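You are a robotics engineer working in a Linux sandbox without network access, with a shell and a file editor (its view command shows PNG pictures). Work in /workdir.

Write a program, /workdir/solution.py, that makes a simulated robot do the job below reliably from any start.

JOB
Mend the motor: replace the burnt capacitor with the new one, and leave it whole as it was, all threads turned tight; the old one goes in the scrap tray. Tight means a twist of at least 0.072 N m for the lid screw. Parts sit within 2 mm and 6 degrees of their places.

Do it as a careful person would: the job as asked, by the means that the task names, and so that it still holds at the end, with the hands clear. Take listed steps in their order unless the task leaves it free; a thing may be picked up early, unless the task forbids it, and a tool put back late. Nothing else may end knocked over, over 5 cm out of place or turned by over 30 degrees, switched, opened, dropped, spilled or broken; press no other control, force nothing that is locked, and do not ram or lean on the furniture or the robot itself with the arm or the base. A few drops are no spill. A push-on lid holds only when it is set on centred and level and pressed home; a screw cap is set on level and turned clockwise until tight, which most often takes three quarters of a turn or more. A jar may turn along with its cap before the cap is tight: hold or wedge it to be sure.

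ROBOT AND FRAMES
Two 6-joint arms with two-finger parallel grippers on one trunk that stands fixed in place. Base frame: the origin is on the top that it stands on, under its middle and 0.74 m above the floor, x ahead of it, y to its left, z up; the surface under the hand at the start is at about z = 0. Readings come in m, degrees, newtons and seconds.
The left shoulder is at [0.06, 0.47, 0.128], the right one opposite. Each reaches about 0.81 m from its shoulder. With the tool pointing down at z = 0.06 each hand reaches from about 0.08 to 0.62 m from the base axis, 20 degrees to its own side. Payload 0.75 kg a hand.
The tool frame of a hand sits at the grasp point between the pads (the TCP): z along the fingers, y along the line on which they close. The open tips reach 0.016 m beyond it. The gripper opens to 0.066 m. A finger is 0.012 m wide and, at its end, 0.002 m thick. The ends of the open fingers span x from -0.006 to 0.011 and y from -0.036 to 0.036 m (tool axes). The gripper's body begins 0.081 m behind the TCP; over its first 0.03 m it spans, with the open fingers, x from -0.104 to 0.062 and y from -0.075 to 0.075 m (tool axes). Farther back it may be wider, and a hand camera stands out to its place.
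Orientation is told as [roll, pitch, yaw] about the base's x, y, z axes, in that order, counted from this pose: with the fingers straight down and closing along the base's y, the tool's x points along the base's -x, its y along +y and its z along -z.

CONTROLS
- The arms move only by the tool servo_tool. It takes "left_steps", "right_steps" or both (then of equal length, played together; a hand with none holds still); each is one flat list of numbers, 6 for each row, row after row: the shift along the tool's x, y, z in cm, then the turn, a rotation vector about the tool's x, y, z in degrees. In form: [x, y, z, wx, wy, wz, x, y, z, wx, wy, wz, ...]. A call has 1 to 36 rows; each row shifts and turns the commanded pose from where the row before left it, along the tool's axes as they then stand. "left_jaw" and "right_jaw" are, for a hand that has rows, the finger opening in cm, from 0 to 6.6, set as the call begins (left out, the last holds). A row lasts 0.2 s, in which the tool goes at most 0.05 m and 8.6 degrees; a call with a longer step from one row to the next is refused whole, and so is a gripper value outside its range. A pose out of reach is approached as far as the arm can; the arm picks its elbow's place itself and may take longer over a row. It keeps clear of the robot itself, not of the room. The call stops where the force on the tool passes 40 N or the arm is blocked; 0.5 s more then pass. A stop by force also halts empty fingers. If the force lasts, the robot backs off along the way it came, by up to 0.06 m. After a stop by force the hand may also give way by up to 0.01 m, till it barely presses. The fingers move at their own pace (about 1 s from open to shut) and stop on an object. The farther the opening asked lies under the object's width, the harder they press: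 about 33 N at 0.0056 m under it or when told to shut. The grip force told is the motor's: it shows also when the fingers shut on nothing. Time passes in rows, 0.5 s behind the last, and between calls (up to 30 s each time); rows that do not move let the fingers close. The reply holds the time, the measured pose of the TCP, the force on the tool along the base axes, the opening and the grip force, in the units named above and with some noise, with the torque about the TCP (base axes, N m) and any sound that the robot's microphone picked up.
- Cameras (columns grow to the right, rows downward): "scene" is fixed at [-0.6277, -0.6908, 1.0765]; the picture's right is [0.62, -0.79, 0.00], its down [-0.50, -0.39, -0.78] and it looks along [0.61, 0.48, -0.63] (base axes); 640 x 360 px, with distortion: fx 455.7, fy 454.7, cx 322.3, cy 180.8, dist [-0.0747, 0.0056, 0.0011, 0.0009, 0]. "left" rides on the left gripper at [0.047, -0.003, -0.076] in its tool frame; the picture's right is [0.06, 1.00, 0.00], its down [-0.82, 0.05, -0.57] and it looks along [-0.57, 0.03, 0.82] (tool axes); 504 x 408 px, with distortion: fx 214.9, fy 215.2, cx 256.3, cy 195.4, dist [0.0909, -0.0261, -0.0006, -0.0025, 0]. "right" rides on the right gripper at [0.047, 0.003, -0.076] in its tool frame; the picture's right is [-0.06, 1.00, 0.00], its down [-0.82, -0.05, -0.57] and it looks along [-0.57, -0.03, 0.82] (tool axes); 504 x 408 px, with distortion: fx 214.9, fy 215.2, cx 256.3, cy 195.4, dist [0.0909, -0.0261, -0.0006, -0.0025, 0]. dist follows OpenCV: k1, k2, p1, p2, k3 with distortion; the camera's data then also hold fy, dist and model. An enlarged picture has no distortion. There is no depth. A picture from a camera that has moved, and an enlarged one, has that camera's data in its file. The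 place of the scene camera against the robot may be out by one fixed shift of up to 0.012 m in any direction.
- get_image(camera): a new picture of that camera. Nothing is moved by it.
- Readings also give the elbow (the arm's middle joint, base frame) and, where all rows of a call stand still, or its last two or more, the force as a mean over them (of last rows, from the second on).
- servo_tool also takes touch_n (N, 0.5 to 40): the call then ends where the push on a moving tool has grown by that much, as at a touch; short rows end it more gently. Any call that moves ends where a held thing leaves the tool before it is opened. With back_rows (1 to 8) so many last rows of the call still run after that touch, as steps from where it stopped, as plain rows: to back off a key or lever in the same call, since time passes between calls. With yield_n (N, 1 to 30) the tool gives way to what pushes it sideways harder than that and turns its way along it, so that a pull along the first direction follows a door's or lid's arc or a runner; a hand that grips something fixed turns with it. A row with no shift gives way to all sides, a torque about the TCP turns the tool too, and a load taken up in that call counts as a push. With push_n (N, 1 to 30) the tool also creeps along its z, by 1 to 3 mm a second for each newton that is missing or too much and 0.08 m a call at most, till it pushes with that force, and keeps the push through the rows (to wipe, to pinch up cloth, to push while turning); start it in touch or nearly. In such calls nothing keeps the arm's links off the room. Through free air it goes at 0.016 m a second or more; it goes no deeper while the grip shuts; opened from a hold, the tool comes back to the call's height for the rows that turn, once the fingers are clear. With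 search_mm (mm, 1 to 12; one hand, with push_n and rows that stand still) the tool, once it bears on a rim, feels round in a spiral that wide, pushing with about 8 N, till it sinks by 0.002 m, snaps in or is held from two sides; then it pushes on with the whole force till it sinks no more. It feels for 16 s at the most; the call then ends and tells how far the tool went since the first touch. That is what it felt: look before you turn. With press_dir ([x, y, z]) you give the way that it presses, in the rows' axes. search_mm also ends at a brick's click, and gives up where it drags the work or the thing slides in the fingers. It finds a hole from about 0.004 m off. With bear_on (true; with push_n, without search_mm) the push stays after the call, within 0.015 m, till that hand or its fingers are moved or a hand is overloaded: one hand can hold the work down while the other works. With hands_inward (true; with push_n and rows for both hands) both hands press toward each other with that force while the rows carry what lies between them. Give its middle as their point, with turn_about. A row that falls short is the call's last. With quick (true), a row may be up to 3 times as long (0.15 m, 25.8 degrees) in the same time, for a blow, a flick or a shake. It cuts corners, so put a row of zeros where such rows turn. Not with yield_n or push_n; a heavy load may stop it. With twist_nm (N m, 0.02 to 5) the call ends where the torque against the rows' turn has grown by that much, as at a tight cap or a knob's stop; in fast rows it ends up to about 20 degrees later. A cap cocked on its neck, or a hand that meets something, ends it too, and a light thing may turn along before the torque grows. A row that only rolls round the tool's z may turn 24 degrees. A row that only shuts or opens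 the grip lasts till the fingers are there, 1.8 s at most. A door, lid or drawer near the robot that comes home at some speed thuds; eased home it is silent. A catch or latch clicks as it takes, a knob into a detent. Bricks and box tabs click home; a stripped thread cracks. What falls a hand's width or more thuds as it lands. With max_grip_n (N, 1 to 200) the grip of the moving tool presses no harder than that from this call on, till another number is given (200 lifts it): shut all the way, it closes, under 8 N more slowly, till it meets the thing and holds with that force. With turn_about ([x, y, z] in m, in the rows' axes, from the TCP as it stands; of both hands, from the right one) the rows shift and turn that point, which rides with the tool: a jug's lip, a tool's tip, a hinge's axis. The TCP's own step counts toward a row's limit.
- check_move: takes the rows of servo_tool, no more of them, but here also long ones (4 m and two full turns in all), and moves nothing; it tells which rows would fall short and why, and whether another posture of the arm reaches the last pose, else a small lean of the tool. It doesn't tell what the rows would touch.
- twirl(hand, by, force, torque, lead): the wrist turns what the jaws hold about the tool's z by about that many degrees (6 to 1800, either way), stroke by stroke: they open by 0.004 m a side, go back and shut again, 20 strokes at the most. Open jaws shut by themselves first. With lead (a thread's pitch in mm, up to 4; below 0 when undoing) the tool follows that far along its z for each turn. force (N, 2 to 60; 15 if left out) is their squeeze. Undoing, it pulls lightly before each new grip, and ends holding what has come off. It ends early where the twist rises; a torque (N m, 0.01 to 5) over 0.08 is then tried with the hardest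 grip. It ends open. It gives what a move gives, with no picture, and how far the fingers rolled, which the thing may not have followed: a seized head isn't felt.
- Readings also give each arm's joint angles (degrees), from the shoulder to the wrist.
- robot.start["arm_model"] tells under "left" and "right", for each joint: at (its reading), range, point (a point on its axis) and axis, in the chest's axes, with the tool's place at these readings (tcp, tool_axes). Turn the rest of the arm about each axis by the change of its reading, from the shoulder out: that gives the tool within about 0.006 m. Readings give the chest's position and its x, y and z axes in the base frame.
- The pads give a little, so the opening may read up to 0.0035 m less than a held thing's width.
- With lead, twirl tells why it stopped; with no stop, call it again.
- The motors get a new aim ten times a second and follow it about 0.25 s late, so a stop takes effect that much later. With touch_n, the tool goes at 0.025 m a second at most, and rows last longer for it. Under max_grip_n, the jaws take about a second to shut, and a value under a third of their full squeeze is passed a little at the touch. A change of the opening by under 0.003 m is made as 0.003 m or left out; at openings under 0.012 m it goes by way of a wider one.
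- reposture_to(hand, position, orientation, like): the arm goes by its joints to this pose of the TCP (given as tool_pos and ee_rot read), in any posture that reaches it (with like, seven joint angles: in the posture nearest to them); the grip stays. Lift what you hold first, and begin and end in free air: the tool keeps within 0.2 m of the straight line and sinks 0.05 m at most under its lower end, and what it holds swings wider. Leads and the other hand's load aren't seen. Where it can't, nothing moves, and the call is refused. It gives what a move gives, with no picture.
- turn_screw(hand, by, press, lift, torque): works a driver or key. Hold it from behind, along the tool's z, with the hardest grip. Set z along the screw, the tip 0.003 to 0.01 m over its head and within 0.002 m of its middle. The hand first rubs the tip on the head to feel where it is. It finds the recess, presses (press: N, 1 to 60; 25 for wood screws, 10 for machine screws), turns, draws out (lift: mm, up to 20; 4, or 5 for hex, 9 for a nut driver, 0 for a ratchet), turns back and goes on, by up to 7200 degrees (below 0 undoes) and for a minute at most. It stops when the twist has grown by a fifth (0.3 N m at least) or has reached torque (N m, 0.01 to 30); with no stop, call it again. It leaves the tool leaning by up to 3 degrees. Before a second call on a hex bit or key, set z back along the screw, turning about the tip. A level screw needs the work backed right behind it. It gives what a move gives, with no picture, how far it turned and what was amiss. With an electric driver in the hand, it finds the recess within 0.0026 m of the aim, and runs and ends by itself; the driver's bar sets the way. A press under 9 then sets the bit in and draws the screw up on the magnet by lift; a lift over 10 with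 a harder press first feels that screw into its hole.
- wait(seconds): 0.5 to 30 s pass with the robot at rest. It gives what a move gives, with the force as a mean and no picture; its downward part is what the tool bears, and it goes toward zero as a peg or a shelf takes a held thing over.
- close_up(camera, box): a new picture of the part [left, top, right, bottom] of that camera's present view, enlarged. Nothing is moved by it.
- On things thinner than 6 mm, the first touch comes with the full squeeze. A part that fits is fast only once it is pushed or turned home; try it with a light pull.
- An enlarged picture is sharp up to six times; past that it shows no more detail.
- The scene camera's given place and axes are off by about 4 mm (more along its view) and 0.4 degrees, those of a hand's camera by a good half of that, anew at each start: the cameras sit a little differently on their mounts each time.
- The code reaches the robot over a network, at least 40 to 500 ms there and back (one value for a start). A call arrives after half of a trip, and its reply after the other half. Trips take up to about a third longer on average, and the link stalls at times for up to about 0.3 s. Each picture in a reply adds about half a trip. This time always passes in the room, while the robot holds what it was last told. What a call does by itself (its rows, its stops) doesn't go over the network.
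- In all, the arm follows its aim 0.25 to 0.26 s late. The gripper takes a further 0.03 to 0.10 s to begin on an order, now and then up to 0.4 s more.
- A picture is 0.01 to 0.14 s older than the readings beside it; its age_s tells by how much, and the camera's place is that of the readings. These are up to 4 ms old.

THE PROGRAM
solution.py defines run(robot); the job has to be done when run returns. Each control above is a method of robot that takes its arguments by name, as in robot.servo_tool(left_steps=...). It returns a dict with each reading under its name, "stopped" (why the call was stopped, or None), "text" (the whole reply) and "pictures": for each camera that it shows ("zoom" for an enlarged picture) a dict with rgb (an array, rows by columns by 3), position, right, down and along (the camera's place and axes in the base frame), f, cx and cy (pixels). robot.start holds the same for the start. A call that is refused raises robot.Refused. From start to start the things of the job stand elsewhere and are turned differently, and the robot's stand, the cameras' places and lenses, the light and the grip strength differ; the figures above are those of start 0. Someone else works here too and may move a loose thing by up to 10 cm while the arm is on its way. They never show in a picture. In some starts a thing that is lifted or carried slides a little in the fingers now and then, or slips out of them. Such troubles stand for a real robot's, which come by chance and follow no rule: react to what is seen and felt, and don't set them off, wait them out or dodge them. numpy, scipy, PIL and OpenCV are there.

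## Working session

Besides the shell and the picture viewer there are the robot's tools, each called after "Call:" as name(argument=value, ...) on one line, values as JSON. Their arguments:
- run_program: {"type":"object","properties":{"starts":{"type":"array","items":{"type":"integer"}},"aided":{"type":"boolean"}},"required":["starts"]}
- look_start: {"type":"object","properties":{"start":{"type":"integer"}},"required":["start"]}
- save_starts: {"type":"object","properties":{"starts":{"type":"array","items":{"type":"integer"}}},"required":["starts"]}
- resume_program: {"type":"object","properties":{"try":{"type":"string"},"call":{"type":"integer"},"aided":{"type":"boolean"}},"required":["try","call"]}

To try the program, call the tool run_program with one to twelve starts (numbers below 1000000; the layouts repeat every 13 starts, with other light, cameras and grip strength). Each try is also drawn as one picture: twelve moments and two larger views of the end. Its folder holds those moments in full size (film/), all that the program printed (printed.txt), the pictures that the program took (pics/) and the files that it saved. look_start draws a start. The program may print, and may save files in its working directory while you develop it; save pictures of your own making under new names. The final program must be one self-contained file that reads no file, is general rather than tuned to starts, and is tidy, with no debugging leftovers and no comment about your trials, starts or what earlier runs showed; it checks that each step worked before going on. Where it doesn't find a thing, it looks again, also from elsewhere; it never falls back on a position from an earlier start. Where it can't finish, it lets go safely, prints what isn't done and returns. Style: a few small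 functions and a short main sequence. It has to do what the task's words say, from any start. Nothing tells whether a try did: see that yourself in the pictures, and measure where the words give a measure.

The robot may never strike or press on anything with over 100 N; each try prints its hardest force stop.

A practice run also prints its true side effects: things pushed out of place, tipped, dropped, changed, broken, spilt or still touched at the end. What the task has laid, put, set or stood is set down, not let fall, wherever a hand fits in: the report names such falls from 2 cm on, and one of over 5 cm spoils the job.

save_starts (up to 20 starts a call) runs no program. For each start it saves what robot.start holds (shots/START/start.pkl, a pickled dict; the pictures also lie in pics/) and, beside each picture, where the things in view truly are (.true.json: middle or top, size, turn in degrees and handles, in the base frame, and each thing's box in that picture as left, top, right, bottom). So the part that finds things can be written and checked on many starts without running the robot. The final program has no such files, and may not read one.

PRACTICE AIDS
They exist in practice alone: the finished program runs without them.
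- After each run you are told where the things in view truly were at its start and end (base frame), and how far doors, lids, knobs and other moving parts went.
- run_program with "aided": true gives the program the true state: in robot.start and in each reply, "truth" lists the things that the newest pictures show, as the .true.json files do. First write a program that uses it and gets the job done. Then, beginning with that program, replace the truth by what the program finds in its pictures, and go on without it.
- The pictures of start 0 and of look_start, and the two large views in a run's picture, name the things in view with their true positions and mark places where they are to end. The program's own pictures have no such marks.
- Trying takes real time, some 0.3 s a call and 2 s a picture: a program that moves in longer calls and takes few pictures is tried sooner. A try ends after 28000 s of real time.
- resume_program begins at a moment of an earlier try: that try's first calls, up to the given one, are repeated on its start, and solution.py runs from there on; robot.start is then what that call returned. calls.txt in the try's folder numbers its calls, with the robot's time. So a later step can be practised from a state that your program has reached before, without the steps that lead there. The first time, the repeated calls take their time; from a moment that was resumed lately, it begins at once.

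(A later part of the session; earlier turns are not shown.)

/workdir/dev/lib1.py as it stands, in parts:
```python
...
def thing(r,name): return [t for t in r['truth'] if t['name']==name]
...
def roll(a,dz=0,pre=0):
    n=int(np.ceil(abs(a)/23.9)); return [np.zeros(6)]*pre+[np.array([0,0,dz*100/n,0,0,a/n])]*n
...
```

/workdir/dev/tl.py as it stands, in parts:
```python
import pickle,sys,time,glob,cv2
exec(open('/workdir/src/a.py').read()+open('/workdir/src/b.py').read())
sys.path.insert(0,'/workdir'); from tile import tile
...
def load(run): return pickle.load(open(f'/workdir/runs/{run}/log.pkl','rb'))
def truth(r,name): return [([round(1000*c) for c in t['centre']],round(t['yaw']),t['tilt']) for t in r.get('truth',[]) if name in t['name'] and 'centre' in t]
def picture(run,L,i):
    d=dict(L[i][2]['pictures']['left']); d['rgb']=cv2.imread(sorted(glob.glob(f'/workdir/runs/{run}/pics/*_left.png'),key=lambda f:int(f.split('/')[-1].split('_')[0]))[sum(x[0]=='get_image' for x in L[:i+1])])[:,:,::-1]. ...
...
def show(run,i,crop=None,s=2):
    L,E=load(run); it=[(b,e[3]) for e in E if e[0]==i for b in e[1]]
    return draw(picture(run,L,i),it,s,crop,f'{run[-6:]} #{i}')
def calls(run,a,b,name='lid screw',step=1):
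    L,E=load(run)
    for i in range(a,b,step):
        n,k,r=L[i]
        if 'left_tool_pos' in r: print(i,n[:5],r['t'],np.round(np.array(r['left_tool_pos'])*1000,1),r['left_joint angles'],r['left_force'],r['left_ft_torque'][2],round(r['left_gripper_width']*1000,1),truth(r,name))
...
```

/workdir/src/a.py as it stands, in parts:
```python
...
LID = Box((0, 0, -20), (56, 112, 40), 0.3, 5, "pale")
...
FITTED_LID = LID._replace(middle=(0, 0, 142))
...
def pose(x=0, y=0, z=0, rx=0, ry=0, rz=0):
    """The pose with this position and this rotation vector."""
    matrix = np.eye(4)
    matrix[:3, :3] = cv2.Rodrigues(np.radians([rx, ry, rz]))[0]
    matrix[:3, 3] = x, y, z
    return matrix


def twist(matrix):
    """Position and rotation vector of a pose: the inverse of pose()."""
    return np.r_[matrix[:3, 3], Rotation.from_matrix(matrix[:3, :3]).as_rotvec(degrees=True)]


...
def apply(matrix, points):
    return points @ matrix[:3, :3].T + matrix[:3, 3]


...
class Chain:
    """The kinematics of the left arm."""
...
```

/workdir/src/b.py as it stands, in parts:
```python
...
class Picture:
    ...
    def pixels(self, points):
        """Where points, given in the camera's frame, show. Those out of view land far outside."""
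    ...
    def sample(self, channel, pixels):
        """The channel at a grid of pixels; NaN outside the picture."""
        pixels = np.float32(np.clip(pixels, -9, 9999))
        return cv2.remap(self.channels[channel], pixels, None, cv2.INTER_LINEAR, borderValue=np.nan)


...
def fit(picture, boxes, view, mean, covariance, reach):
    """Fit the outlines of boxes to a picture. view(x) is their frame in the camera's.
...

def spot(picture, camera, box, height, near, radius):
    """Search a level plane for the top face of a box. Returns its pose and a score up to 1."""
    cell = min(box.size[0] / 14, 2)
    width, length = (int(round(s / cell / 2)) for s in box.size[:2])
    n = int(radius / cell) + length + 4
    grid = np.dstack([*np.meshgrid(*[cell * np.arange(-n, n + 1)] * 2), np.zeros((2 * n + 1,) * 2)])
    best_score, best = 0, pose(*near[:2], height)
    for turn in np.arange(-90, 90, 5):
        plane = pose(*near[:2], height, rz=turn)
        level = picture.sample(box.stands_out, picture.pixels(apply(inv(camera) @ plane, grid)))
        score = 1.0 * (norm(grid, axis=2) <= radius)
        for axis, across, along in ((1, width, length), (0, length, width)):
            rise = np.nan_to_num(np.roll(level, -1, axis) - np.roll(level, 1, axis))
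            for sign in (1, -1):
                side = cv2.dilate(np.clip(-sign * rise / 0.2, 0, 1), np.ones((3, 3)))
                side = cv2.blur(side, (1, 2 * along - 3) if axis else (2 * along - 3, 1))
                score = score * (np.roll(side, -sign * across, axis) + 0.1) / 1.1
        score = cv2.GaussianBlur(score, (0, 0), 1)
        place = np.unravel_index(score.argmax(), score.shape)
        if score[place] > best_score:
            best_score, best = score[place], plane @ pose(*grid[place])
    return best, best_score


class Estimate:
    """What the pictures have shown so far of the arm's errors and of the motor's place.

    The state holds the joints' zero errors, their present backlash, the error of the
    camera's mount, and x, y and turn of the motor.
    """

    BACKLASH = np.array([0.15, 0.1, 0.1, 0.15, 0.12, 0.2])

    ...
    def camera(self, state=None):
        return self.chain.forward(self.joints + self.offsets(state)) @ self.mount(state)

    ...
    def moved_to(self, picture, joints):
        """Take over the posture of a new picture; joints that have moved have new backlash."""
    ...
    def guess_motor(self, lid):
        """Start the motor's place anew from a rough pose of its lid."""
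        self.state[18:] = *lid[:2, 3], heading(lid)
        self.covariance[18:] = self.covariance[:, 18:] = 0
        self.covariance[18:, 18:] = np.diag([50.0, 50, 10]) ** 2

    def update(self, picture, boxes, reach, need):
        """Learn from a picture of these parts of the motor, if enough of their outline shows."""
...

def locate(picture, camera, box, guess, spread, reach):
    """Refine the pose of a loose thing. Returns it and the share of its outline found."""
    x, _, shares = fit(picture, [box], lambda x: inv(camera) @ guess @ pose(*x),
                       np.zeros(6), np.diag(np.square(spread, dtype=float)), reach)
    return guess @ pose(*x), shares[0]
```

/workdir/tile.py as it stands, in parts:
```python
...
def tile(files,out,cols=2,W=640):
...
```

Call:
run_program(starts=[210,211,212,213,214,215,216,217,218,219,220,221], aided=true)

```text
start 210: the program ran to its end; ended at 626 s after 361 calls; force stops 0; side effects: none; picture: runs/036_start210/film.png
truly, at the start (base frame, m): terminal box lid middle [0.14, 0.1, 0.142], turned -90.0 degrees; new capacitor middle [0.156, -0.083, 0.034], turned -90.0 degrees; scrap top [0.09, 0.293, 0.004], turned -81.0 degrees; leaflet middle [0.378, 0.391, 0.133], turned -103.0 degrees; returned motor middle [0.14, 0.092, 0.072], turned -90.0 degrees; scrap tray middle [0.09, 0.293, 0.015], turned -81.0 degrees
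truly, at the end (base frame, m): terminal box lid middle [0.14, 0.1, 0.142], turned -90.0 degrees; lid screw middle [0.14, 0.054, 0.149], turned -70.0 degrees; burnt capacitor middle [0.063, 0.305, 0.014], turned -90.0 degrees; scrap top [0.09, 0.293, 0.004], turned -81.0 degrees; returned motor middle [0.14, 0.092, 0.072], turned -90.0 degrees; stubby screwdriver middle [0.011, -0.123, 0.017], turned 67.0 degrees; scrap tray middle [0.09, 0.293, 0.015], turned -81.0 degrees

start 211: the program ran to its end; ended at 16 s after 11 calls; force stops 0; side effects: none; picture: runs/036_start211/film.png
truly, at the start (base frame, m): terminal box lid middle [0.14, 0.1, 0.142], turned -90.0 degrees; new capacitor middle [0.156, -0.083, 0.034], turned -90.0 degrees; scrap top [0.273, 0.29, 0.004], turned -59.0 degrees; leaflet middle [0.469, 0.287, 0.133], turned -89.0 degrees; scrap tray middle [0.273, 0.29, 0.015], turned -59.0 degrees; returned motor middle [0.14, 0.092, 0.072], turned -90.0 degrees
truly, at the end (base frame, m): terminal box lid middle [0.14, 0.1, 0.142], turned -90.0 degrees; new capacitor middle [0.156, -0.083, 0.034], turned -90.0 degrees; lid screw middle [0.14, 0.146, 0.149], turned -90.0 degrees; lid screw middle [0.14, 0.054, 0.149], turned -90.0 degrees; scrap top [0.273, 0.29, 0.004], turned -59.0 degrees; returned motor middle [0.14, 0.092, 0.072], turned -90.0 degrees; scrap tray middle [0.273, 0.29, 0.015], turned -59.0 degrees; leaflet middle [0.469, 0.287, 0.133], turned -89.0 degrees
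Not done: the motor was not found

start 212: the program ran to its end; ended at 377 s after 200 calls; force stops 0; side effects: none; picture: runs/036_start212/film.png
truly, at the start (base frame, m): terminal box lid middle [0.14, 0.05, 0.142], turned -90.0 degrees; new capacitor middle [0.156, -0.133, 0.034], turned -90.0 degrees; scrap top [0.12, 0.258, 0.004], turned -49.0 degrees; leaflet middle [0.429, 0.317, 0.133], turned -76.0 degrees; scrap tray middle [0.12, 0.258, 0.015], turned -49.0 degrees; returned motor middle [0.14, 0.042, 0.072], turned -90.0 degrees
truly, at the end (base frame, m): terminal box lid middle [0.286, -0.036, 0.02], turned -90.0 degrees; new capacitor middle [0.14, 0.063, 0.141], turned -90.0 degrees; lid screw middle [0.286, 0.009, 0.027], turned -57.0 degrees; burnt capacitor middle [0.092, 0.269, 0.014], turned -92.0 degrees; scrap top [0.12, 0.258, 0.004], turned -49.0 degrees; returned motor middle [0.14, 0.042, 0.072], turned -90.0 degrees; stubby screwdriver middle [0.058, -0.123, 0.017], turned 85.0 degrees; scrap tray middle [0.12, 0.258, 0.015], turned -49.0 degrees; leaflet middle [0.429, 0.317, 0.133], turned -76.0 degrees
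Not done: the capacitor did not snap home

start 213: the program ran to its end; ended at 1011 s after 465 calls; force stops 0; side effects: none; picture: runs/036_start213/film.png
truly, at the start (base frame, m): terminal box lid middle [0.14, 0.1, 0.142], turned -90.0 degrees; new capacitor middle [0.156, -0.083, 0.034], turned -90.0 degrees; scrap top [0.037, 0.287, 0.004], turned -117.0 degrees; leaflet middle [0.334, 0.425, 0.133], turned -88.0 degrees; returned motor middle [0.14, 0.092, 0.072], turned -90.0 degrees; scrap tray middle [0.037, 0.287, 0.015], turned -117.0 degrees
truly, at the end (base frame, m): terminal box lid middle [0.14, 0.101, 0.142], turned -90.0 degrees; lid screw middle [0.14, 0.054, 0.149], turned 90.0 degrees; burnt capacitor middle [0.016, 0.296, 0.014], turned -103.0 degrees; scrap top [0.037, 0.287, 0.004], turned -117.0 degrees; returned motor middle [0.14, 0.092, 0.072], turned -90.0 degrees; stubby screwdriver middle [-0.041, -0.114, 0.017], turned 88.0 degrees; scrap tray middle [0.037, 0.287, 0.015], turned -117.0 degrees
tighten_screw: a screw did not get tight; trying again
tighten_screw: a screw did not get tight; trying again

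start 214: the program ran to its end; ended at 683 s after 376 calls; force stops 0; side effects: none; picture: runs/036_start214/film.png
truly, at the start (base frame, m): terminal box lid middle [0.14, 0.1, 0.142], turned -90.0 degrees; new capacitor middle [0.156, -0.083, 0.034], turned -90.0 degrees; scrap top [0.194, 0.303, 0.004], turned -80.0 degrees; leaflet middle [0.417, 0.333, 0.133], turned -94.0 degrees; scrap tray middle [0.194, 0.303, 0.015], turned -80.0 degrees; returned motor middle [0.14, 0.092, 0.072], turned -90.0 degrees
truly, at the end (base frame, m): terminal box lid middle [0.14, 0.1, 0.142], turned -90.0 degrees; lid screw middle [0.14, 0.054, 0.149], turned -4.0 degrees; returned motor middle [0.14, 0.092, 0.072], turned -90.0 degrees; stubby screwdriver middle [0.031, -0.157, 0.017], turned 110.0 degrees; scrap tray middle [0.194, 0.303, 0.015], turned -80.0 degrees; leaflet middle [0.417, 0.333, 0.133], turned -94.0 degrees
tighten_screw: a screw did not get tight; trying again

start 215: the program ran to its end; ended at 799 s after 431 calls; force stops 0; side effects: none; picture: runs/036_start215/film.png
truly, at the start (base frame, m): terminal box lid middle [0.14, 0.1, 0.142], turned -90.0 degrees; new capacitor middle [0.156, -0.083, 0.034], turned -90.0 degrees; scrap top [0.209, 0.351, 0.004], turned -100.0 degrees; leaflet middle [0.436, 0.286, 0.133], turned -82.0 degrees; scrap tray middle [0.209, 0.351, 0.015], turned -100.0 degrees
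truly, at the end (base frame, m): terminal box lid middle [0.14, 0.101, 0.142], turned -90.0 degrees; burnt capacitor middle [0.237, 0.363, 0.014], turned -94.0 degrees; scrap top [0.209, 0.351, 0.004], turned -100.0 degrees; returned motor middle [0.14, 0.092, 0.072], turned -90.0 degrees; scrap tray middle [0.209, 0.351, 0.015], turned -100.0 degrees; stubby screwdriver middle [0.05, -0.101, 0.017], turned 84.0 degrees; leaflet middle [0.436, 0.286, 0.133], turned -82.0 degrees
undo_screw: a part slipped out of the fingers; trying again
tighten_screw: the fingers missed a screw; trying again
tighten_screw: a screw did not get tight; trying again
Not done: a part slipped out of the fingers

start 216: the program ran to its end; ended at 822 s after 379 calls; force stops 0; side effects: none; picture: runs/036_start216/film.png
truly, at the start (base frame, m): terminal box lid middle [0.14, 0.1, 0.142], turned -90.0 degrees; new capacitor middle [0.156, -0.083, 0.034], turned -90.0 degrees; scrap top [0.176, 0.309, 0.004], turned -87.0 degrees; leaflet middle [0.364, 0.444, 0.133], turned -94.0 degrees; scrap tray middle [0.176, 0.309, 0.015], turned -87.0 degrees
truly, at the end (base frame, m): terminal box lid middle [0.14, 0.101, 0.142], turned -90.0 degrees; lid screw middle [0.14, 0.146, 0.149], turned -54.0 degrees; lid screw middle [0.14, 0.054, 0.152], turned -36.0 degrees; burnt capacitor middle [0.147, 0.318, 0.014], turned -88.0 degrees; scrap top [0.176, 0.309, 0.004], turned -87.0 degrees; returned motor middle [0.14, 0.092, 0.072], turned -90.0 degrees; scrap tray middle [0.176, 0.309, 0.015], turned -87.0 degrees; stubby screwdriver middle [-0.021, -0.127, 0.017], turned 93.0 degrees; leaflet middle [0.364, 0.444, 0.133], turned -94.0 degrees
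tighten_screw: a screw did not get tight; trying again
tighten_screw: a screw did not get tight; trying again
Not done: a screw did not get tight
EXC Unfinished('a part slipped out of the fingers')

start 217: the program ran to its end; ended at 965 s after 411 calls; force stops 0; side effects: none; picture: runs/036_start217/film.png
truly, at the start (base frame, m): terminal box lid middle [0.14, 0.1, 0.142], turned -90.0 degrees; new capacitor middle [0.156, -0.083, 0.034], turned -90.0 degrees; scrap top [0.261, 0.341, 0.004], turned -82.0 degrees; leaflet middle [0.461, 0.28, 0.133], turned -84.0 degrees; scrap tray middle [0.261, 0.341, 0.015], turned -82.0 degrees; returned motor middle [0.14, 0.092, 0.072], turned -90.0 degrees
truly, at the end (base frame, m): terminal box lid middle [0.14, 0.1, 0.142], turned -90.0 degrees; lid screw middle [0.14, 0.054, 0.149], turned -92.0 degrees; returned motor middle [0.14, 0.092, 0.072], turned -90.0 degrees; stubby screwdriver middle [-0.027, -0.136, 0.017], turned 91.0 degrees; scrap tray middle [0.261, 0.341, 0.015], turned -82.0 degrees; leaflet middle [0.461, 0.28, 0.133], turned -84.0 degrees
tighten_screw: a screw did not get tight; trying again
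tighten_screw: a screw did not get tight; trying again
Not done: a screw did not get tight
EXC Unfinished('a part slipped out of the fingers')

start 218: the program ran to its end; ended at 645 s after 349 calls; force stops 0; side effects: none; picture: runs/036_start218/film.png
truly, at the start (base frame, m): terminal box lid middle [0.14, 0.05, 0.142], turned -90.0 degrees; new capacitor middle [0.156, -0.133, 0.034], turned -90.0 degrees; scrap top [0.141, 0.243, 0.004], turned -90.0 degrees; leaflet middle [0.355, 0.374, 0.133], turned -87.0 degrees; scrap tray middle [0.141, 0.243, 0.015], turned -90.0 degrees; returned motor middle [0.14, 0.042, 0.072], turned -90.0 degrees
truly, at the end (base frame, m): terminal box lid middle [0.14, 0.051, 0.142], turned -90.0 degrees; lid screw middle [0.14, 0.004, 0.149], turned -37.0 degrees; burnt capacitor middle [0.169, 0.251, 0.014], turned -90.0 degrees; scrap top [0.141, 0.243, 0.004], turned -90.0 degrees; returned motor middle [0.14, 0.042, 0.072], turned -90.0 degrees; stubby screwdriver middle [0.025, -0.15, 0.017], turned 100.0 degrees; scrap tray middle [0.141, 0.243, 0.015], turned -90.0 degrees

start 219: the program ran to its end; ended at 649 s after 357 calls; force stops 0; side effects: none; picture: runs/036_start219/film.png
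truly, at the start (base frame, m): terminal box lid middle [0.14, 0.1, 0.142], turned -90.0 degrees; new capacitor middle [0.156, -0.083, 0.034], turned -90.0 degrees; scrap top [0.252, 0.365, 0.004], turned -83.0 degrees; leaflet middle [0.471, 0.328, 0.133], turned -88.0 degrees; scrap tray middle [0.252, 0.365, 0.015], turned -83.0 degrees
truly, at the end (base frame, m): terminal box lid middle [0.14, 0.101, 0.142], turned -90.0 degrees; lid screw middle [0.14, 0.054, 0.149], turned -99.0 degrees; burnt capacitor middle [0.279, 0.375, 0.014], turned -88.0 degrees; returned motor middle [0.14, 0.092, 0.072], turned -90.0 degrees; stubby screwdriver middle [0.043, -0.111, 0.017], turned 110.0 degrees; scrap tray middle [0.252, 0.365, 0.015], turned -83.0 degrees

start 220: the program ran to its end; ended at 299 s after 195 calls; force stops 0; side effects: none; picture: runs/036_start220/film.png
truly, at the start (base frame, m): terminal box lid middle [0.14, 0.1, 0.142], turned -90.0 degrees; new capacitor middle [0.156, -0.083, 0.034], turned -90.0 degrees; scrap top [0.069, 0.292, 0.004], turned -97.0 degrees; leaflet middle [0.363, 0.442, 0.133], turned -91.0 degrees; returned motor middle [0.14, 0.092, 0.072], turned -90.0 degrees; scrap tray middle [0.069, 0.292, 0.015], turned -97.0 degrees
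truly, at the end (base frame, m): terminal box lid middle [0.288, 0.01, 0.02], turned -90.0 degrees; new capacitor middle [0.14, 0.113, 0.141], turned -90.0 degrees; lid screw middle [0.288, 0.056, 0.027], turned -49.0 degrees; burnt capacitor middle [0.07, 0.302, 0.021], turned -90.0 degrees; scrap top [0.069, 0.292, 0.004], turned -97.0 degrees; returned motor middle [0.14, 0.092, 0.072], turned -90.0 degrees; scrap tray middle [0.069, 0.292, 0.015], turned -97.0 degrees; stubby screwdriver middle [0.033, -0.117, 0.017], turned 49.0 degrees
Not done: the capacitor did not snap home

start 221: the program ran to its end; ended at 817 s after 380 calls; force stops 0; side effects: none; picture: runs/036_start221/film.png
truly, at the start (base frame, m): terminal box lid middle [0.14, 0.05, 0.142], turned -90.0 degrees; new capacitor middle [0.156, -0.133, 0.034], turned -90.0 degrees; scrap top [0.147, 0.255, 0.004], turned -58.0 degrees; leaflet middle [0.39, 0.266, 0.133], turned -102.0 degrees; scrap tray middle [0.147, 0.255, 0.015], turned -58.0 degrees; returned motor middle [0.14, 0.042, 0.072], turned -90.0 degrees
truly, at the end (base frame, m): terminal box lid middle [0.14, 0.05, 0.142], turned -90.0 degrees; lid screw middle [0.14, 0.004, 0.149], turned -87.0 degrees; burnt capacitor middle [0.147, 0.265, 0.021], turned -90.0 degrees; scrap top [0.147, 0.255, 0.004], turned -58.0 degrees; returned motor middle [0.14, 0.042, 0.072], turned -90.0 degrees; stubby screwdriver middle [0.062, -0.128, 0.017], turned 71.0 degrees; scrap tray middle [0.147, 0.255, 0.015], turned -58.0 degrees; leaflet middle [0.39, 0.266, 0.133], turned -102.0 degrees
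```

```bash
cd /workdir; cat >> dev/tl.py <<'E'
def strokes(run,after=0):
    L,E=load(run); y0=truth(L[0][2],'box lid') ; y0=y0[0][0][1] if y0 else 100
    o=[]; prev=None
    for i,(n,k,r) in enumerate(L):
        if n=='get_image' and o: print('  ',*o); o=[]
        if i>after and n=='servo_tool' and k.get('left_jaw')==0 and len(k['left_steps'])>6:
            p=np.array(r['left_tool_pos'])*1000; s=truth(r,'lid screw'); s=min(s,key=lambda t:abs(t[0][1]-p[1])) if s else ([0,0,0],0,0)
            if not o: o.append('#%d %s:'%(i,'A' if p[1]>y0 else 'B')); z0=L[i-1][2]['left_tool_pos'][2]*1000
            st=r['stopped'] or ''
            o.append('%s%d%s(%d/%d,%+.1f,w%.1f)'%('s' if abs(k['left_steps'][-1])<5 else 'F',prev-r['left_joint angles'][6],'*' if 'torque' in st else '!' if st else '',s[1],s[0][2],p[2]-z0,r['left_gripper_width']*1000))
        if 'left_joint angles' in r: prev=r['left_joint angles'][6]
    if o: print('  ',*o)
E
cat > t.py <<'E'
exec(open('dev/tl.py').read())
for s in (210,213,214,215,216,217):
    run=f'036_start{s}'; print(run,max(r.get('left_grasp_force',0) for n,k,r in load(run)[0])); strokes(run,150)
E
python3 t.py | cut -c1-480
```

```text
036_start210 33.7
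   #258 A: F308(17/152,-0.2,w7.7) F307(69/151,-0.2,w7.7) F308(119/150,-0.2,w7.7) F307(173/149,-0.2,w7.9) F224*(-40/149,-0.2,w7.7) s12*(-41/149,-0.1,w7.9)
   #287 B: F249*(48/152,+0.2,w7.9) s29(20/152,-0.1,w7.9) F286*(99/151,+0.1,w7.9) s29(70/151,+0.0,w7.9) F288*(141/150,+0.0,w7.9) s29(111/150,+0.1,w7.9) F292*(-178/150,+0.1,w7.9) s29(153/149,+0.3,w7.7) F215*(-55/149,+0.0,w7.9) s12*(-67/149,+0.2,w7.7)
   #323 A: F10*(-45/149,+0.0,w7.7) s31(-46/149,+0.0,w7.7) F12*(-46/149,-0.1,w7.9) s34(-47/149,+0.0,w7.7) F11*(-47/149,-0.1,w7.7) s5*(-47/149,+0.1,w7.7)
   #351 B: F7*(-57/149,-0.1,w7.7) s33(-68/149,+0.0,w7.9) F6*(-48/149,+0.2,w7.7) s23*(-70/149,+0.9,w7.5)
036_start213 33.8
   #246 A: F308(-1/152,+0.0,w7.8) F307(56/151,+0.0,w7.8) F306(111/150,+0.0,w7.8) F307(164/149,+0.0,w7.8) F240*(-56/149,+0.1,w7.8) s5*(-56/149,-0.1,w7.8)
   #274 B: F156*(-51/152,+0.1,w7.8) s29(-80/152,+0.3,w7.8) F155*(124/151,+0.1,w7.8) s29(94/151,+0.1,w7.8) F189*(-95/151,+0.2,w7.8) s28(-124/151,+0.2,w7.8) F160*(75/151,+0.2,w7.8) s29(46/150,+0.2,w7.8) F213*(-166/150,+0.2,w7.8) s29(165/150,-0.2,w7.8) F308(-143/149,-0.2,w7.8) F129*(109/149,-0.2,w7.8) s30(104/149,-0.1,w7.8) F2*(114/149,-0.1,w7.8) s31(104/149,-0.1,w7.8) F2*(96/149,+0.8,w7.1) s31(95/149,+0.8,w7.1)
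   #323 B: F5*(95/149,+0.0,w7.8) s32(95/149,+0.1,w7.8) F6*(95/149,+1.1,w7.5) s33(94/149,+1.2,w7.1) F9*(94/149,+1.1,w7.5) s34(94/149,+1.1,w7.1) F4*(94/149,+0.4,w7.8) s31(93/149,+1.0,w7.5) F9*(93/149,+1.0,w7.5) s33(93/149,+1.1,w7.1) F8*(93/149,+0.9,w7.5) s31(92/149,+1.0,w7.1) F11*(92/149,+1.0,w7.5) s31(92/149,+0.9,w7.1) F12*(92/149,+1.0,w7.5) s32(91/149,+1.1,w7.1) F9*(91/149,+1.0,w7.5) s31(91/149,+1.1,w7.1)
   #375 B: F3*(91/149,+0.1,w7.8) s32(90/149,+0.3,w7.8) F2*(90/149,+0.3,w7.8) s15*(90/149,+1.2,w7.5)
   #402 A: F4*(-37/149,+0.3,w7.8) s32(-56/149,+0.4,w7.8) F4*(-37/149,+0.5,w7.8) s32(-55/149,+0.5,w7.8) F4*(-37/149,+0.6,w7.8) s32(-51/149,+0.6,w7.8) F6*(-38/149,+0.7,w7.8) s31(-55/149,+0.6,w7.8) F2*(-44/149,+0.4,w7.8) s31(-56/149,+0.4,w7.8) F4*(-38/149,+0.5,w7.8) s31(-55/149,+0.5,w7.8) F4*(-38/149,+0.0,w7.8) s31(-55/149,+0.0,w7.8) F4*(-37/149,+0.4,w7.8) s32(-55/149,+0.5,w7.8) F5*(-45/149,+0.9,w7.5) s15*(-59/149,+1.2,w7.5)
   #455 B: F4*(91/149,-0.1,w7.8) s32(90/149,+0.1,w7.5) F6*(90/149,+0.3,w7.8) s3*(90/149,+0.2,w7.8)
036_start214 33.8
   #241 A: F65*(-61/152,+0.0,w7.8) s31(-90/152,+0.0,w7.8) F81*(-171/152,+0.2,w7.8) s30(160/152,+0.2,w7.9) F100*(59/152,+0.2,w7.8) s31(29/151,+0.2,w7.9) F159*(-130/151,+0.2,w7.9) s29(-160/151,+0.0,w7.7) F124*(76/151,+0.0,w7.8) s30(46/151,+0.0,w7.8) F94*(-48/150,+0.0,w7.8) s31(-78/150,+0.0,w7.8) F78*(-157/150,+0.0,w7.8) s32(172/150,+0.0,w7.9) F136*(37/150,+0.0,w7.8) s30(6/150,+0.0,w7.8) F96*(-91/150,+0.1,w7.7) s30(-121/150,+0.0,w7.8)
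   #293 A: F227*(14/149,-0.1,w7.8) s10*(7/149,-0.3,w7.9)
   #315 B: F307(55/152,-0.7,w7.8) F307(108/151,-0.5,w7.8) F254*(-146/150,-0.8,w7.8) s30(-176/150,-0.8,w7.8) F190*(-6/150,-0.8,w7.7) s29(-36/150,-0.8,w7.8) F251*(73/149,-0.8,w7.8) s28(45/149,-0.9,w7.8) F49*(6/149,-0.8,w7.8) s28*(1/149,-0.8,w7.8)
   #351 A: F3*(1/149,-0.1,w7.8) s3*(1/149,+0.2,w7.7)
   #370 B: F9*(-3/149,+0.6,w7.3) s17*(-4/149,+0.6,w7.8)
036_start215 33.8
   #284 A: F307(14/152,-0.1,w7.8) F307(67/151,-0.2,w7.8) F306(119/150,-0.4,w7.8) F307(174/149,-0.1,w8.0) F224*(-38/149,-0.2,w7.8) s14*(-40/149,-0.2,w7.6)
   #312 B: F308(-28/152,-0.3,w7.8) F307(25/151,-0.3,w7.8) F225*(161/150,-0.2,w8.0) s29(132/150,+0.0,w7.8) F307(-174/150,+0.0,w7.8) F278*(-71/149,-0.2,w8.0) s28(-81/149,-0.1,w7.6) F3*(-84/149,-0.1,w7.6) s31(-85/149,+0.0,w7.6) F8*(-90/149,+0.9,w7.6) s3*(-90/149,+0.3,w8.0)
   #351 A: F6*(-35/149,+0.1,w7.8) s31(-43/149,+0.3,w7.6) F7*(-47/149,+0.3,w5.6)
   #373 A: F6*(-37/149,+0.0,w7.8) s31(-43/149,+0.1,w7.6) F6*(-35/149,+0.1,w7.8) s32(-43/149,+0.0,w7.6) F7*(-36/149,+0.0,w7.8) s31(-43/149,+0.1,w7.6) F6*(-35/149,+0.0,w7.8) s31(-43/149,+0.0,w7.6) F10*(-40/149,+0.2,w7.8) s31(-43/149,+0.1,w7.8) F7*(-35/149,+0.0,w7.8) s30(-43/149,+0.0,w7.8) F10*(-40/149,+0.1,w8.0) s34(-43/149,-0.1,w7.6) F6*(-35/149,+0.3,w7.8) s30(-43/149,+0.2,w7.6) F6*(-36/149,+0.1,w7.8) s30(-43/149,+0.1,w7.6)
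   #428 A: F0!(-43/149,+0.0,w0.0)
036_start216 32.7
   #246 A: F248*(59/152,+0.1,w7.8) s29(30/152,-0.3,w7.8) F308(86/151,-0.3,w7.8) F308(144/150,-0.3,w7.8) F307(-159/150,-0.3,w7.8) F248*(-44/149,-0.1,w7.8) s28(-55/149,-0.1,w7.8) F6*(-36/149,-0.2,w7.8) s31(-54/149,-0.1,w7.8) F6*(-41/149,-0.1,w7.8) s30(-55/149,+0.0,w7.8) F5*(-41/149,+0.0,w7.8) s31(-55/149,-0.2,w7.8) F4*(-42/149,-0.2,w7.8) s31(-56/149,-0.2,w7.8)
   #291 A: F5*(-36/149,-0.1,w7.8) s32(-54/149,+0.0,w7.8) F8*(-39/149,+0.0,w7.8) s31(-56/149,+0.1,w7.8) F9*(-37/149,+0.2,w7.8) s32(-54/149,+0.1,w7.8) F8*(-35/149,+0.1,w7.8) s33(-54/149,+0.1,w7.8) F7*(-40/149,+0.0,w7.8) s31(-55/149,-0.1,w7.8) F9*(-36/149,+0.1,w7.8) s33(-54/149,-0.1,w7.8) F9*(-36/149,+0.0,w7.8) s32(-54/149,-0.1,w7.8) F8*(-41/149,-0.1,w7.8) s31(-55/149,+0.2,w7.8) F7*(-41/149,+0.3,w7.8) s31(-55/149,+0.1,w7.8)
   #342 A: F7*(-44/149,+0.2,w7.8) s30(-56/149,+0.3,w7.8) F9*(-37/149,+0.4,w7.8) s32(-54/149,+0.3,w7.8) F5*(-43/149,+0.3,w7.8) s31(-55/149,+0.5,w7.8) F9*(-37/149,+0.4,w7.8) s33(-54/149,+0.4,w7.8) F8*(-36/149,+0.4,w7.8) s32(-54/149,+0.5,w7.8) F5*(-38/149,+0.4,w7.8) s31(-53/149,+0.6,w7.8) F4*(-43/149,+0.2,w7.8) s30(-55/149,+0.3,w7.8) F7*(-41/149,+0.3,w7.8) s30(-55/149,+0.3,w7.8) F9*(-38/149,+0.2,w7.8) s33(-54/149,+0.2,w7.8)
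036_start217 33.6
   #248 A: F284*(35/152,-0.1,w7.7) s28(6/152,-0.1,w7.7) F307(61/151,-0.1,w7.7) F307(114/150,-0.1,w7.7) F306(170/149,-0.1,w7.7) F229*(-39/149,-0.1,w7.7) s19*(-45/149,-0.2,w7.7)
   #278 B: F226*(52/152,-0.3,w7.7) s29(23/152,-0.3,w7.9) F231*(156/151,-0.4,w7.9) s29(127/151,-0.4,w7.7) F307(180/150,-0.4,w7.7) F306(-127/150,-0.4,w7.7) F306(-71/149,-0.4,w7.7) F13*(-72/149,-0.3,w7.9) s30(-83/149,-0.2,w7.7) F4*(-69/149,-0.2,w7.9) s32(-83/149,-0.2,w7.7) F4*(-69/149,-0.6,w7.9) s32(-83/149,-0.4,w7.7) F4*(-85/149,-0.6,w7.7) s31(-87/149,-0.1,w7.7)
   #323 B: F4*(-86/149,+0.2,w7.7) s31(-87/149,+0.3,w7.7) F5*(-71/149,+0.3,w7.7) s32(-83/149,+0.3,w7.7) F4*(-84/149,+0.4,w7.7) s31(-85/149,+0.3,w7.7) F3*(-73/149,+0.1,w7.7) s30(-83/149,+0.2,w7.7) F5*(-69/149,+0.1,w7.9) s32(-83/149,+0.1,w7.7) F2*(-85/149,+0.1,w7.7) s31(-86/149,+0.3,w7.7) F4*(-73/149,+0.0,w7.7) s32(-83/149,+0.1,w7.7) F3*(-75/149,+0.0,w7.7) s30(-82/149,+0.1,w7.7) F4*(-70/149,+0.2,w7.9) s31(-82/149,+0.1,w7.7)
   #374 B: F5*(-70/149,-0.3,w7.7) s32(-83/149,-0.2,w7.7) F4*(-85/149,-0.3,w7.7) s32(-86/149,-0.2,w7.7) F4*(-69/149,-0.3,w7.9) s32(-83/149,-0.2,w7.7) F3*(-85/149,-0.1,w7.7) s31(-87/149,+0.3,w7.7) F4*(-69/149,+0.1,w7.9) s31(-83/149,-0.1,w7.7) F5*(-67/149,-0.1,w7.9) s32(-82/149,-0.2,w7.7) F4*(-71/149,-0.1,w7.7) s31(-83/149,-0.1,w7.7) F6*(-90/149,+0.8,w7.2) s31(-90/149,+1.0,w7.4) F15*(-92/149,+0.9,w7.4) s31(-93/149,+0.9,w7.4)
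```

```bash
cd /workdir; grep -n -B6 -A2 "left the tool" runs/036_start215/notes.txt | cut -c1-200 | head -40; cat > t.py <<'E'
exec(open('dev/tl.py').read())
strokes('036_start215',0) if 0 else None
for s in range(210,222):
    run=f'036_start{s}'; L,E=load(run); o=[]
    for i,(n,k,r) in enumerate(L):
        if 'push_n' in k: o.append('#%d %d:%s%s F%.0f z%.0f'%(i,k['push_n'],truth(r,'new cap'),'SNAP' if 'snap' in r['text'] else '',r['left_force'][2],r['left_tool_pos'][2]*1000))
    print(s,*o)
E
python3 t.py | sed 's/\[(\[//g;s/)\]//g;s/\], /|/g;s/, /,/g'| cut -c1-300; cat runs/036_start211/notes.txt | cut -c1-150
```

```text
21-#47 undo_screw (27)  t94 [  0.5  46.2 208.2] [ 0.1 -0.  -0.3] F[0.5, -0.1, -1.6] w17.8
22-#52   fit [56, 150] [0.52 0.4 ] moved [-0.1 -0.6 -0.3 -0.  -0.  -0. ]
23-#53 jaw (1)  t100 [  0.3 -47.2 206.8] [-0.  -0.5  0.1] F[0.6, -5.8, 1.7] w18.4
24-#59 settle (5)  t106 [  0.  -45.3 186.9] [-1.1 -0.3 -0. ] F[0.2, -2.2, -0.6] w18.4
25-#64 sink (5) True t110 [ -0.7 -46.4 177.6] [ 0.5 -0.  -0.1] F[-1.4, 2.6, 2.0] w18.4
26-#64 reach_screw (17)  t110 [ -0.7 -46.4 177.8] [ 0.5 -0.  -0.1] F[-1.4, 2.6, 2.0] w18.4
27:#66    TEXT stopped in row 8 (left hand): the held thing left the tool; the commanded pose is now the measured one
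28-#67 jaw (1)  t117 [  6.9 -50.  178.6] [  0.1  -1.4 -84.8] F[0.2, -2.0, 0.2] w14.0
29-#73   fit [56, 150] [0.52 0.39] moved [-0.2 -0.  -0.4  0.  -0.1 -0. ]
--
193-#408 jaw (1)  t773 [ -0.5  47.2 178.2] [  0.3   0.4 -15.3] F[-0.6, 1.5, -0.4] w21.6
194-#414   fit [56, 150] [0.93 0.78] moved [-0.2  0.4 -0.2  0.   0.  -0. ]
195-#415 jaw (1)  t781 [  1.8  47.2 205.8] [ 0.3 -0.1  0.3] F[0.0, -0.5, 2.6] w18.2
196-#422 settle (6)  t787 [  0.8  45.2 187.7] [-1.8 -0.3  0. ] F[-0.3, -3.4, 0.9] w18.2
197-#426 sink (4) True t791 [ -0.   43.7 178.1] [-0.1  0.1  0. ] F[0.2, -0.6, 1.6] w18.2
198-#426 reach_screw (16)  t791 [ -0.   43.7 178.1] [-0.1  0.1  0. ] F[0.2, -0.6, 1.6] w18.2
199:#428    TEXT stopped in row 4 (left hand): the held thing left the tool; the commanded pose is now the measured one
200-#431 state [  0.01   0.41  -0.13  -0.35  -0.54   0.    -0.01   0.    -0.    -0.     0.     0.     0.1   -0.57   2.08  -0.1    0.31   0.21 144.02  99.56  -0.03]
210 #187 15:140,115,142|-90,1 F10 z153 #188 18:140,115,140|-90,2SNAP F20 z151
211
212 #185 15:140,64,143|-90,1 F5 z160 #186 18:139,64,142|-90,1 F18 z159 #187 22:140,64,142|-90,2 F25 z158 #188 26:140,63,141|-90,4 F28 z157 #189 30:140,63,141|-90,5 F31 z155
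213 #184 15:140,115,142|-90,2 F3 z154 #185 18:140,115,140|-90,2SNAP F20 z152
214 #173 15:139,115,144|-90,1 F2 z151 #174 18:139,115,143|-90,2 F20 z150 #175 22:139,114,143|-90,1 F22 z150 #176 26:139,114,142|-90,3 F29 z148 #177 30:140,114,140|-90,3SNAP F33 z146
215 #204 15:139,115,143|-90,1 F-0 z154 #205 18:139,115,143|-90,2 F20 z154 #206 22:139,114,142|-90,1 F24 z153 #207 26:140,114,140|-90,2SNAP F30 z150
216 #176 15:140,114,140|-90,0SNAP F6 z150
217 #175 15:140,115,143|-90,2 F2 z154 #176 18:140,115,143|-90,2 F19 z154 #177 22:140,114,142|-90,1 F23 z152 #178 26:140,114,140|-90,2SNAP F26 z150
218 #183 15:140,64,143|-90,1 F-3 z152 #184 18:140,65,143|-90,1 F19 z152 #185 22:140,64,140|-90,0SNAP F26 z148
219 #183 15:140,114,140|-90,0SNAP F1 z150
220 #180 15:140,115,143|-90,1 F2 z156 #181 18:140,114,143|-90,1 F20 z156 #182 22:140,114,142|-90,3 F23 z154 #183 26:140,113,141|-90,4 F24 z152 #184 30:140,113,141|-90,4 F32 z151
221 #185 15:140,64,142|-90,0 F10 z155 #186 18:140,65,142|-90,1 F20 z155 #187 22:140,65,140|-90,1SNAP F25 z153
#3 spot (0) ([304. 166. 162.   0.   0.   0.] 0.359) 
#3   fit [56] [0.2] moved [  9.3   1.5 -17.1   2.    2.    5.8]
#6 spot (0) ([121.6 -31.7 162.    0.    0.   60. ] 0.144) 
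#6   fit [56] [0.12] moved [ -3.7   7.  -10.8   1.2  -1.2  -0.9]
#9 spot (0) ([337.7 246.2 162.    0.    0.   75. ] 0.351) 
#9   fit [56] [0.34] moved [-1.  -3.9  0.3 -0.1  0.3  0.6]
#11 state [  0.     0.     0.     0.     0.     0.     0.     0.     0.     0.     0.     0.     0.     0.     0.     0.     0.     0.   337.67 246.23
```

```bash
cd /workdir; cat > t.py <<'E'
exec(open('dev/tl.py').read())
import re
for s in range(210,222):
    N=open(f'runs/036_start{s}/notes.txt').read().split('\n'); o=[]
    def P(l): return np.array(re.search(r't\d+ \[([^\]]*)\]',l).group(1).split(),float)
    for i,l in enumerate(N):
        if ' reach_screw ' in l:
            p=P(l); y=np.sign(p[1])*46; st=[P(x) for x in N[i+1:i+6] if ' stroke ' in x]
            n=re.search(r'settle \((\d+)',N[i-2]); 
            o.append('%s[%.1f %.1f|%s]'%(n.group(1) if n else '?',p[0],p[1]-y,'%.1f %.1f'%(np.mean(st,0)[0],np.mean(st,0)[1]-y) if st else ''))
    print(s,*o[:7])
ims=[show('036_start211',i) for i in (3,6,9)]; tile(ims,'v/a.png',3,600)
E
python3 t.py
```

```text
210 9[0.9 -0.6|-0.7 -1.0] 2[0.4 -0.3|-0.8 -0.4] 2[-0.5 0.4|-1.1 0.5] 3[0.0 -0.7|-0.4 0.1] 2[-0.4 0.0|-0.9 -0.1] 2[0.5 -0.2|-0.6 0.7]
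211
212 5[-0.5 1.5|0.1 1.0] 6[-0.1 -0.1|-0.3 0.3]
213 4[-0.2 0.0|0.0 0.0] 8[-0.1 -0.2|-0.5 -0.9] 3[-0.6 -1.4|0.1 -0.6] 2[-0.2 0.1|-0.4 0.1] 2[0.1 0.4|-0.3 0.2] 2[-0.9 -0.6|-1.0 -1.0] 5[0.2 0.1|-0.1 0.2]
214 2[1.1 0.3|-0.2 -0.5] 4[0.5 -1.2|-0.7 -1.5] 2[-0.7 -0.7|-1.0 0.0] 3[-1.1 0.1|-0.5 -0.1] 3[-0.5 -0.1|0.1 -0.2] 2[0.2 -0.6|-0.8 -1.1] 1[-0.5 0.1|-0.5 0.0]
215 2[0.1 0.1|-0.3 -0.2] 5[-0.7 -0.4|] 6[0.7 1.2|-0.5 0.0] 11[-0.5 -0.8|0.4 -0.4] 2[0.6 0.6|-0.3 0.4] 3[0.1 0.3|-0.7 -1.2] 3[-0.8 1.3|-0.5 1.0]
216 3[1.0 -0.2|-1.1 -2.1] 2[1.1 -0.1|-0.8 -0.0] 9[1.0 -0.5|-0.5 -0.3] 2[-0.0 -0.5|-1.2 -1.8] 2[-1.0 0.3|-1.0 -1.0]
217 2[-0.3 -0.5|-0.6 -0.1] 2[0.7 0.2|-0.5 0.0] 11[-1.2 -0.1|0.1 0.0] 2[0.2 0.8|-0.4 0.9] 2[-0.1 0.0|-0.9 -0.3] 2[-1.2 0.7|-0.8 -0.1]
218 2[0.6 -0.3|0.1 -0.6] 4[-1.1 -0.7|-0.4 -0.9] 2[-0.4 0.9|0.0 0.0] 1[1.1 -0.9|-0.3 -0.6] 3[-0.2 0.1|0.3 -0.2] 1[0.4 0.4|0.1 -0.2]
219 7[-0.0 -0.2|0.6 -0.6] 5[-0.7 -0.2|0.3 -0.1] 4[0.9 -1.7|-0.0 -0.6] 2[-0.2 -0.5|0.4 -0.6] 2[0.5 0.6|0.3 0.3] 2[-0.2 0.0|-0.1 0.2]
220 7[0.1 -0.6|0.3 -1.4] 3[-0.2 0.1|-0.2 -0.4]
221 2[-0.5 0.1|-0.1 -0.3] 2[-0.2 0.5|-0.3 -0.4] 5[-0.8 -0.6|-0.6 -0.4] 2[-0.2 0.3|-0.9 0.5] 2[-0.5 0.8|-0.0 0.4] 2[0.2 -0.1|-0.6 -0.2]
```

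View /workdir/v/a.png

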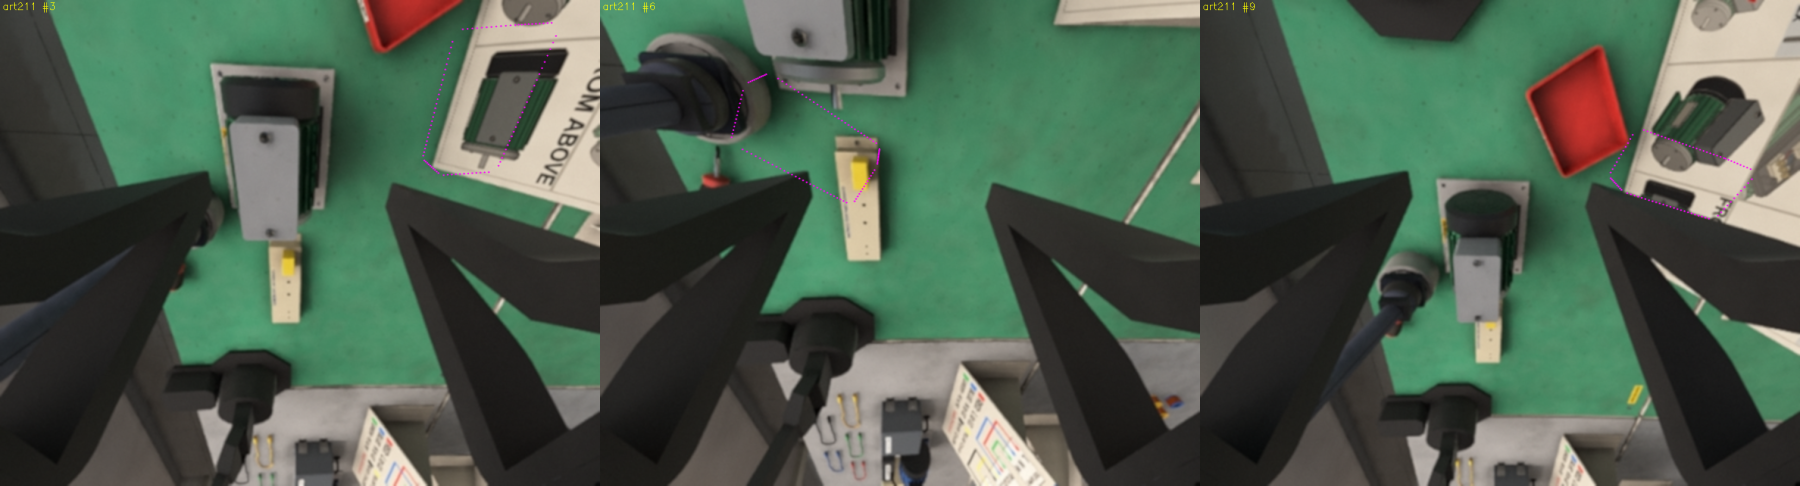

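```bash
cd /workdir; python3 - <<'E'
s=open('src/b.py').read()
old=s[s.index('def spot('):s.index('class Estimate')]
new='''def candidates(picture, camera, box, near, radius):
    """The likeliest poses of the top face of a box, in the level plane around a point."""
    cell = min(box.size[0] / 14, 2)
    width, length = (int(round(s / cell / 2)) for s in box.size[:2])
    n = int(radius / cell) + length + 4
    grid = np.dstack([*np.meshgrid(*[cell * np.arange(-n, n + 1)] * 2), np.zeros((2 * n + 1,) * 2)])
    peaks, best = [], []
    for turn in np.arange(-90, 90, 5):
        plane = pose(*near, rz=turn)
        level = picture.sample(box.stands_out, picture.pixels(apply(inv(camera) @ plane, grid)))
        score = 1.0 * (norm(grid, axis=2) <= radius)
        for axis, across, along in ((1, width, length), (0, length, width)):
            rise = np.nan_to_num(np.roll(level, -1, axis) - np.roll(level, 1, axis))
            for sign in (1, -1):
                side = cv2.dilate(np.clip(-sign * rise / 0.2, 0, 1), np.ones((3, 3)))
                side = cv2.blur(side, (1, 2 * along - 3) if axis else (2 * along - 3, 1))
                score = score * (np.roll(side, -sign * across, axis) + 0.1) / 1.1
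        score = cv2.GaussianBlur(score, (0, 0), 1)
        top = (score > 0.01) & (score == cv2.dilate(score, np.ones((15, 15))))
        peaks += [(s, plane @ pose(*point)) for s, point in zip(score[top], grid[top])]
    for _, place in sorted(peaks, key=lambda peak: -peak[0]):
        if len(best) < 10 and all(norm(twist(inv(other) @ place)) > 12 for other in best):
            best.append(place)
    return best


def locate(picture, camera, box, guess, spread, reach):
    """Refine the pose of a loose thing. Returns it and the share of its outline found."""
    x, _, shares = fit(picture, [box], lambda x: inv(camera) @ guess @ pose(*x),
                       np.zeros(6), np.diag(np.square(spread, dtype=float)), reach)
    return guess @ pose(*x), shares[0]


def spot(picture, camera, box, near, radius, slack=1):
    """Search around a point for an upright thing. Returns its pose and the share of its outline found."""
    spread = (5, 5, 3 * slack, 0.7 * slack, 0.7 * slack, 5)
    fits = [locate(picture, camera, box, guess, spread, 6) for guess in candidates(picture, camera, box, near, radius)]
    return max(fits, key=lambda found: found[1], default=(pose(*near), 0))


'''
s=s.replace(old,new)
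s=s[:s.rindex('\n\ndef locate(')]
open('src/b.py','w').write(s)
E
cat > t.py <<'E'
exec(open('dev/tl.py').read())
strokes('036_start215',-1) if 0 else None
calls('036_start215',64,68)
for run in sorted(glob.glob('runs/03[456]_*')):
    run=run[5:]; L,_=load(run); S=L[0][2]; E=Estimate(Chain(S),S); i=[k for k,x in enumerate(L) if x[0]=='get_image'][0]
    p=picture(run,L,i); E.moved_to(p,np.array(L[i-1][2]['left_joint angles'])[Chain.JOINTS]); t0=time.time()
    C=candidates(p,E.camera(),LID,(160,110,162),200); sh=[locate(p,E.camera(),LID,c,(5,5,12,2.8,2.8,5),6)[1] for c in C]
    lid,share=spot(p,E.camera(),LID,(160,110,162),200,4); E.guess_motor(lid); ok=E.update(p,[FITTED_LID],8,0.6)
    print(run[-3:],np.array(sh),twist(lid).round(0),ok,'%.1fs'%(time.time()-t0))
E
python3 t.py | cut -c1-200
```

```text
64 servo 110.3 [141.7  55.1 179.8] [78.7, 13.3, 0.0, 81.7, 0.2, 85.8, -11.4] [-1.4, 2.6, 2.0] 0.0 18.4 [([140, 54, 149], -90, 0)]
65 servo 113.0 [142.3  52.2 179.9] [78.8, 13.3, 0.0, 81.8, 0.1, 84.9, -154.0] [0.7, -2.2, 1.4] 0.0 18.4 [([140, 54, 149], -90, 0)]
66 servo 115.8 [148.1  53.  180.4] [78.2, 13.3, 0.0, 81.8, -0.3, 84.8, -96.6] [0.0, 0.1, -1.3] 0.02 0.0 [([140, 54, 149], -90, 0)]
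67 servo 116.9 [149.2  51.4 180.5] [78.2, 13.3, 0.0, 81.8, -0.4, 84.3, -96.6] [0.2, -2.0, 0.2] 0.02 14.0 [([140, 54, 149], -90, 0)]
200 [1.   1.   0.31 0.24 0.25 0.16 0.14 0.24 0.59 0.12] [141. 110. 164.   2.   2.   3.] True 0.8s
201 [1.   0.92 0.33 0.27 0.18 0.23 0.1  0.3  0.23 0.18] [142. 108. 161.   2.   1.   3.] True 0.7s
202 [0.92 0.16 0.92 0.3  0.33 0.29 0.21 0.24 0.15 0.13] [141. 103. 167.   1.   1.  -1.] True 0.7s
201 [1.   0.41 0.34 0.22 0.22 0.18 0.1  0.15 0.31 0.23] [142. 108. 161.   2.   1.   3.] True 0.7s
203 [0.99 0.26 0.35 0.16 0.11 0.1  0.69 0.13 0.12 0.09] [155.  90. 159.   1.  -3.  -3.] True 0.7s
204 [0.96 0.21 0.38 0.29 0.93 0.22 0.18 0.19 0.16 0.08] [143.  99. 160.   0.  -0.  -1.] True 0.7s
205 [0.86 0.23 0.22 0.31 0.34 0.17 0.13 0.19 0.22 0.15] [150.  57. 159.   2.  -1.  -2.] True 0.7s
206 [0.96 0.28 0.34 0.25 0.15 0.14 0.08 0.06 0.21 0.15] [145.  98. 165.   1.  -1.  -3.] True 0.8s
207 [0.99 0.99 0.99 0.2  0.23 0.13 0.15 0.23 0.19 0.27] [151. 102. 167.   1.  -0.   4.] True 0.8s
208 [0.89 0.56 0.56 0.51 0.19 0.4  0.25 0.22 0.19 0.88] [134.  53. 167.   1.   1.  -3.] True 0.7s
209 [0.93 0.2  0.94 0.18 0.16 0.54 0.15 0.14 0.18 0.11] [161. 117. 150.   2.  -2.  -0.] True 0.8s
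210 [0.98 0.39 0.24 0.21 0.2  0.16 0.2  0.11 0.15 0.18] [151. 106. 159.   1.  -1.   2.] True 0.7s
211 [0.18 0.96 0.28 0.24 0.95 0.24 0.11 0.32 0.29 0.18] [130.  93. 176.  -2.  -0.   1.] True 0.6s
212 [0.77 0.13 0.37 0.29 0.41 0.13 0.1  0.2  0.21 0.6 ] [110.  48. 171.  -2.   3.  -1.] True 0.8s
213 [0.97 0.93 0.22 0.28 0.22 0.17 0.16 0.24 0.19 0.12] [141. 109. 163.   2.   1.   3.] True 0.8s
214 [0.93 0.91 0.33 0.23 0.21 0.17 0.09 0.3  0.13 0.23] [144. 104. 157.   2.   1.   3.] True 0.8s
215 [0.96 0.14 0.32 0.3  0.96 0.2  0.07 0.26 0.24 0.16] [140. 104. 167.   2.   1.  -0.] True 0.7s
216 [0.99 0.32 0.99 0.09 0.13 0.09 0.18 0.15 0.18 0.69] [154.  94. 165.   1.  -3.  -4.] True 0.7s
217 [0.96 0.16 0.96 0.32 0.29 0.2  0.18 0.95 0.19 0.15] [141.  98. 161.   0.  -1.  -1.] True 0.6s
218 [0.85 0.88 0.34 0.25 0.21 0.21 0.37 0.22 0.2  0.2 ] [148.  55. 158.   1.  -2.  -1.] True 0.7s
219 [1.   0.34 0.33 0.17 0.17 0.21 0.21 0.12 0.2  0.19] [144.  95. 161.   2.  -1.  -3.] True 0.6s
220 [0.98 0.98 0.37 0.19 0.17 0.21 0.11 0.15 0.21 0.18] [153. 101. 164.   1.   0.   4.] True 0.8s
221 [0.92 0.28 0.44 0.23 0.2  0.22 0.23 0.35 0.25 0.21] [134.  53. 167.   1.   0.  -3.] True 0.7s
```

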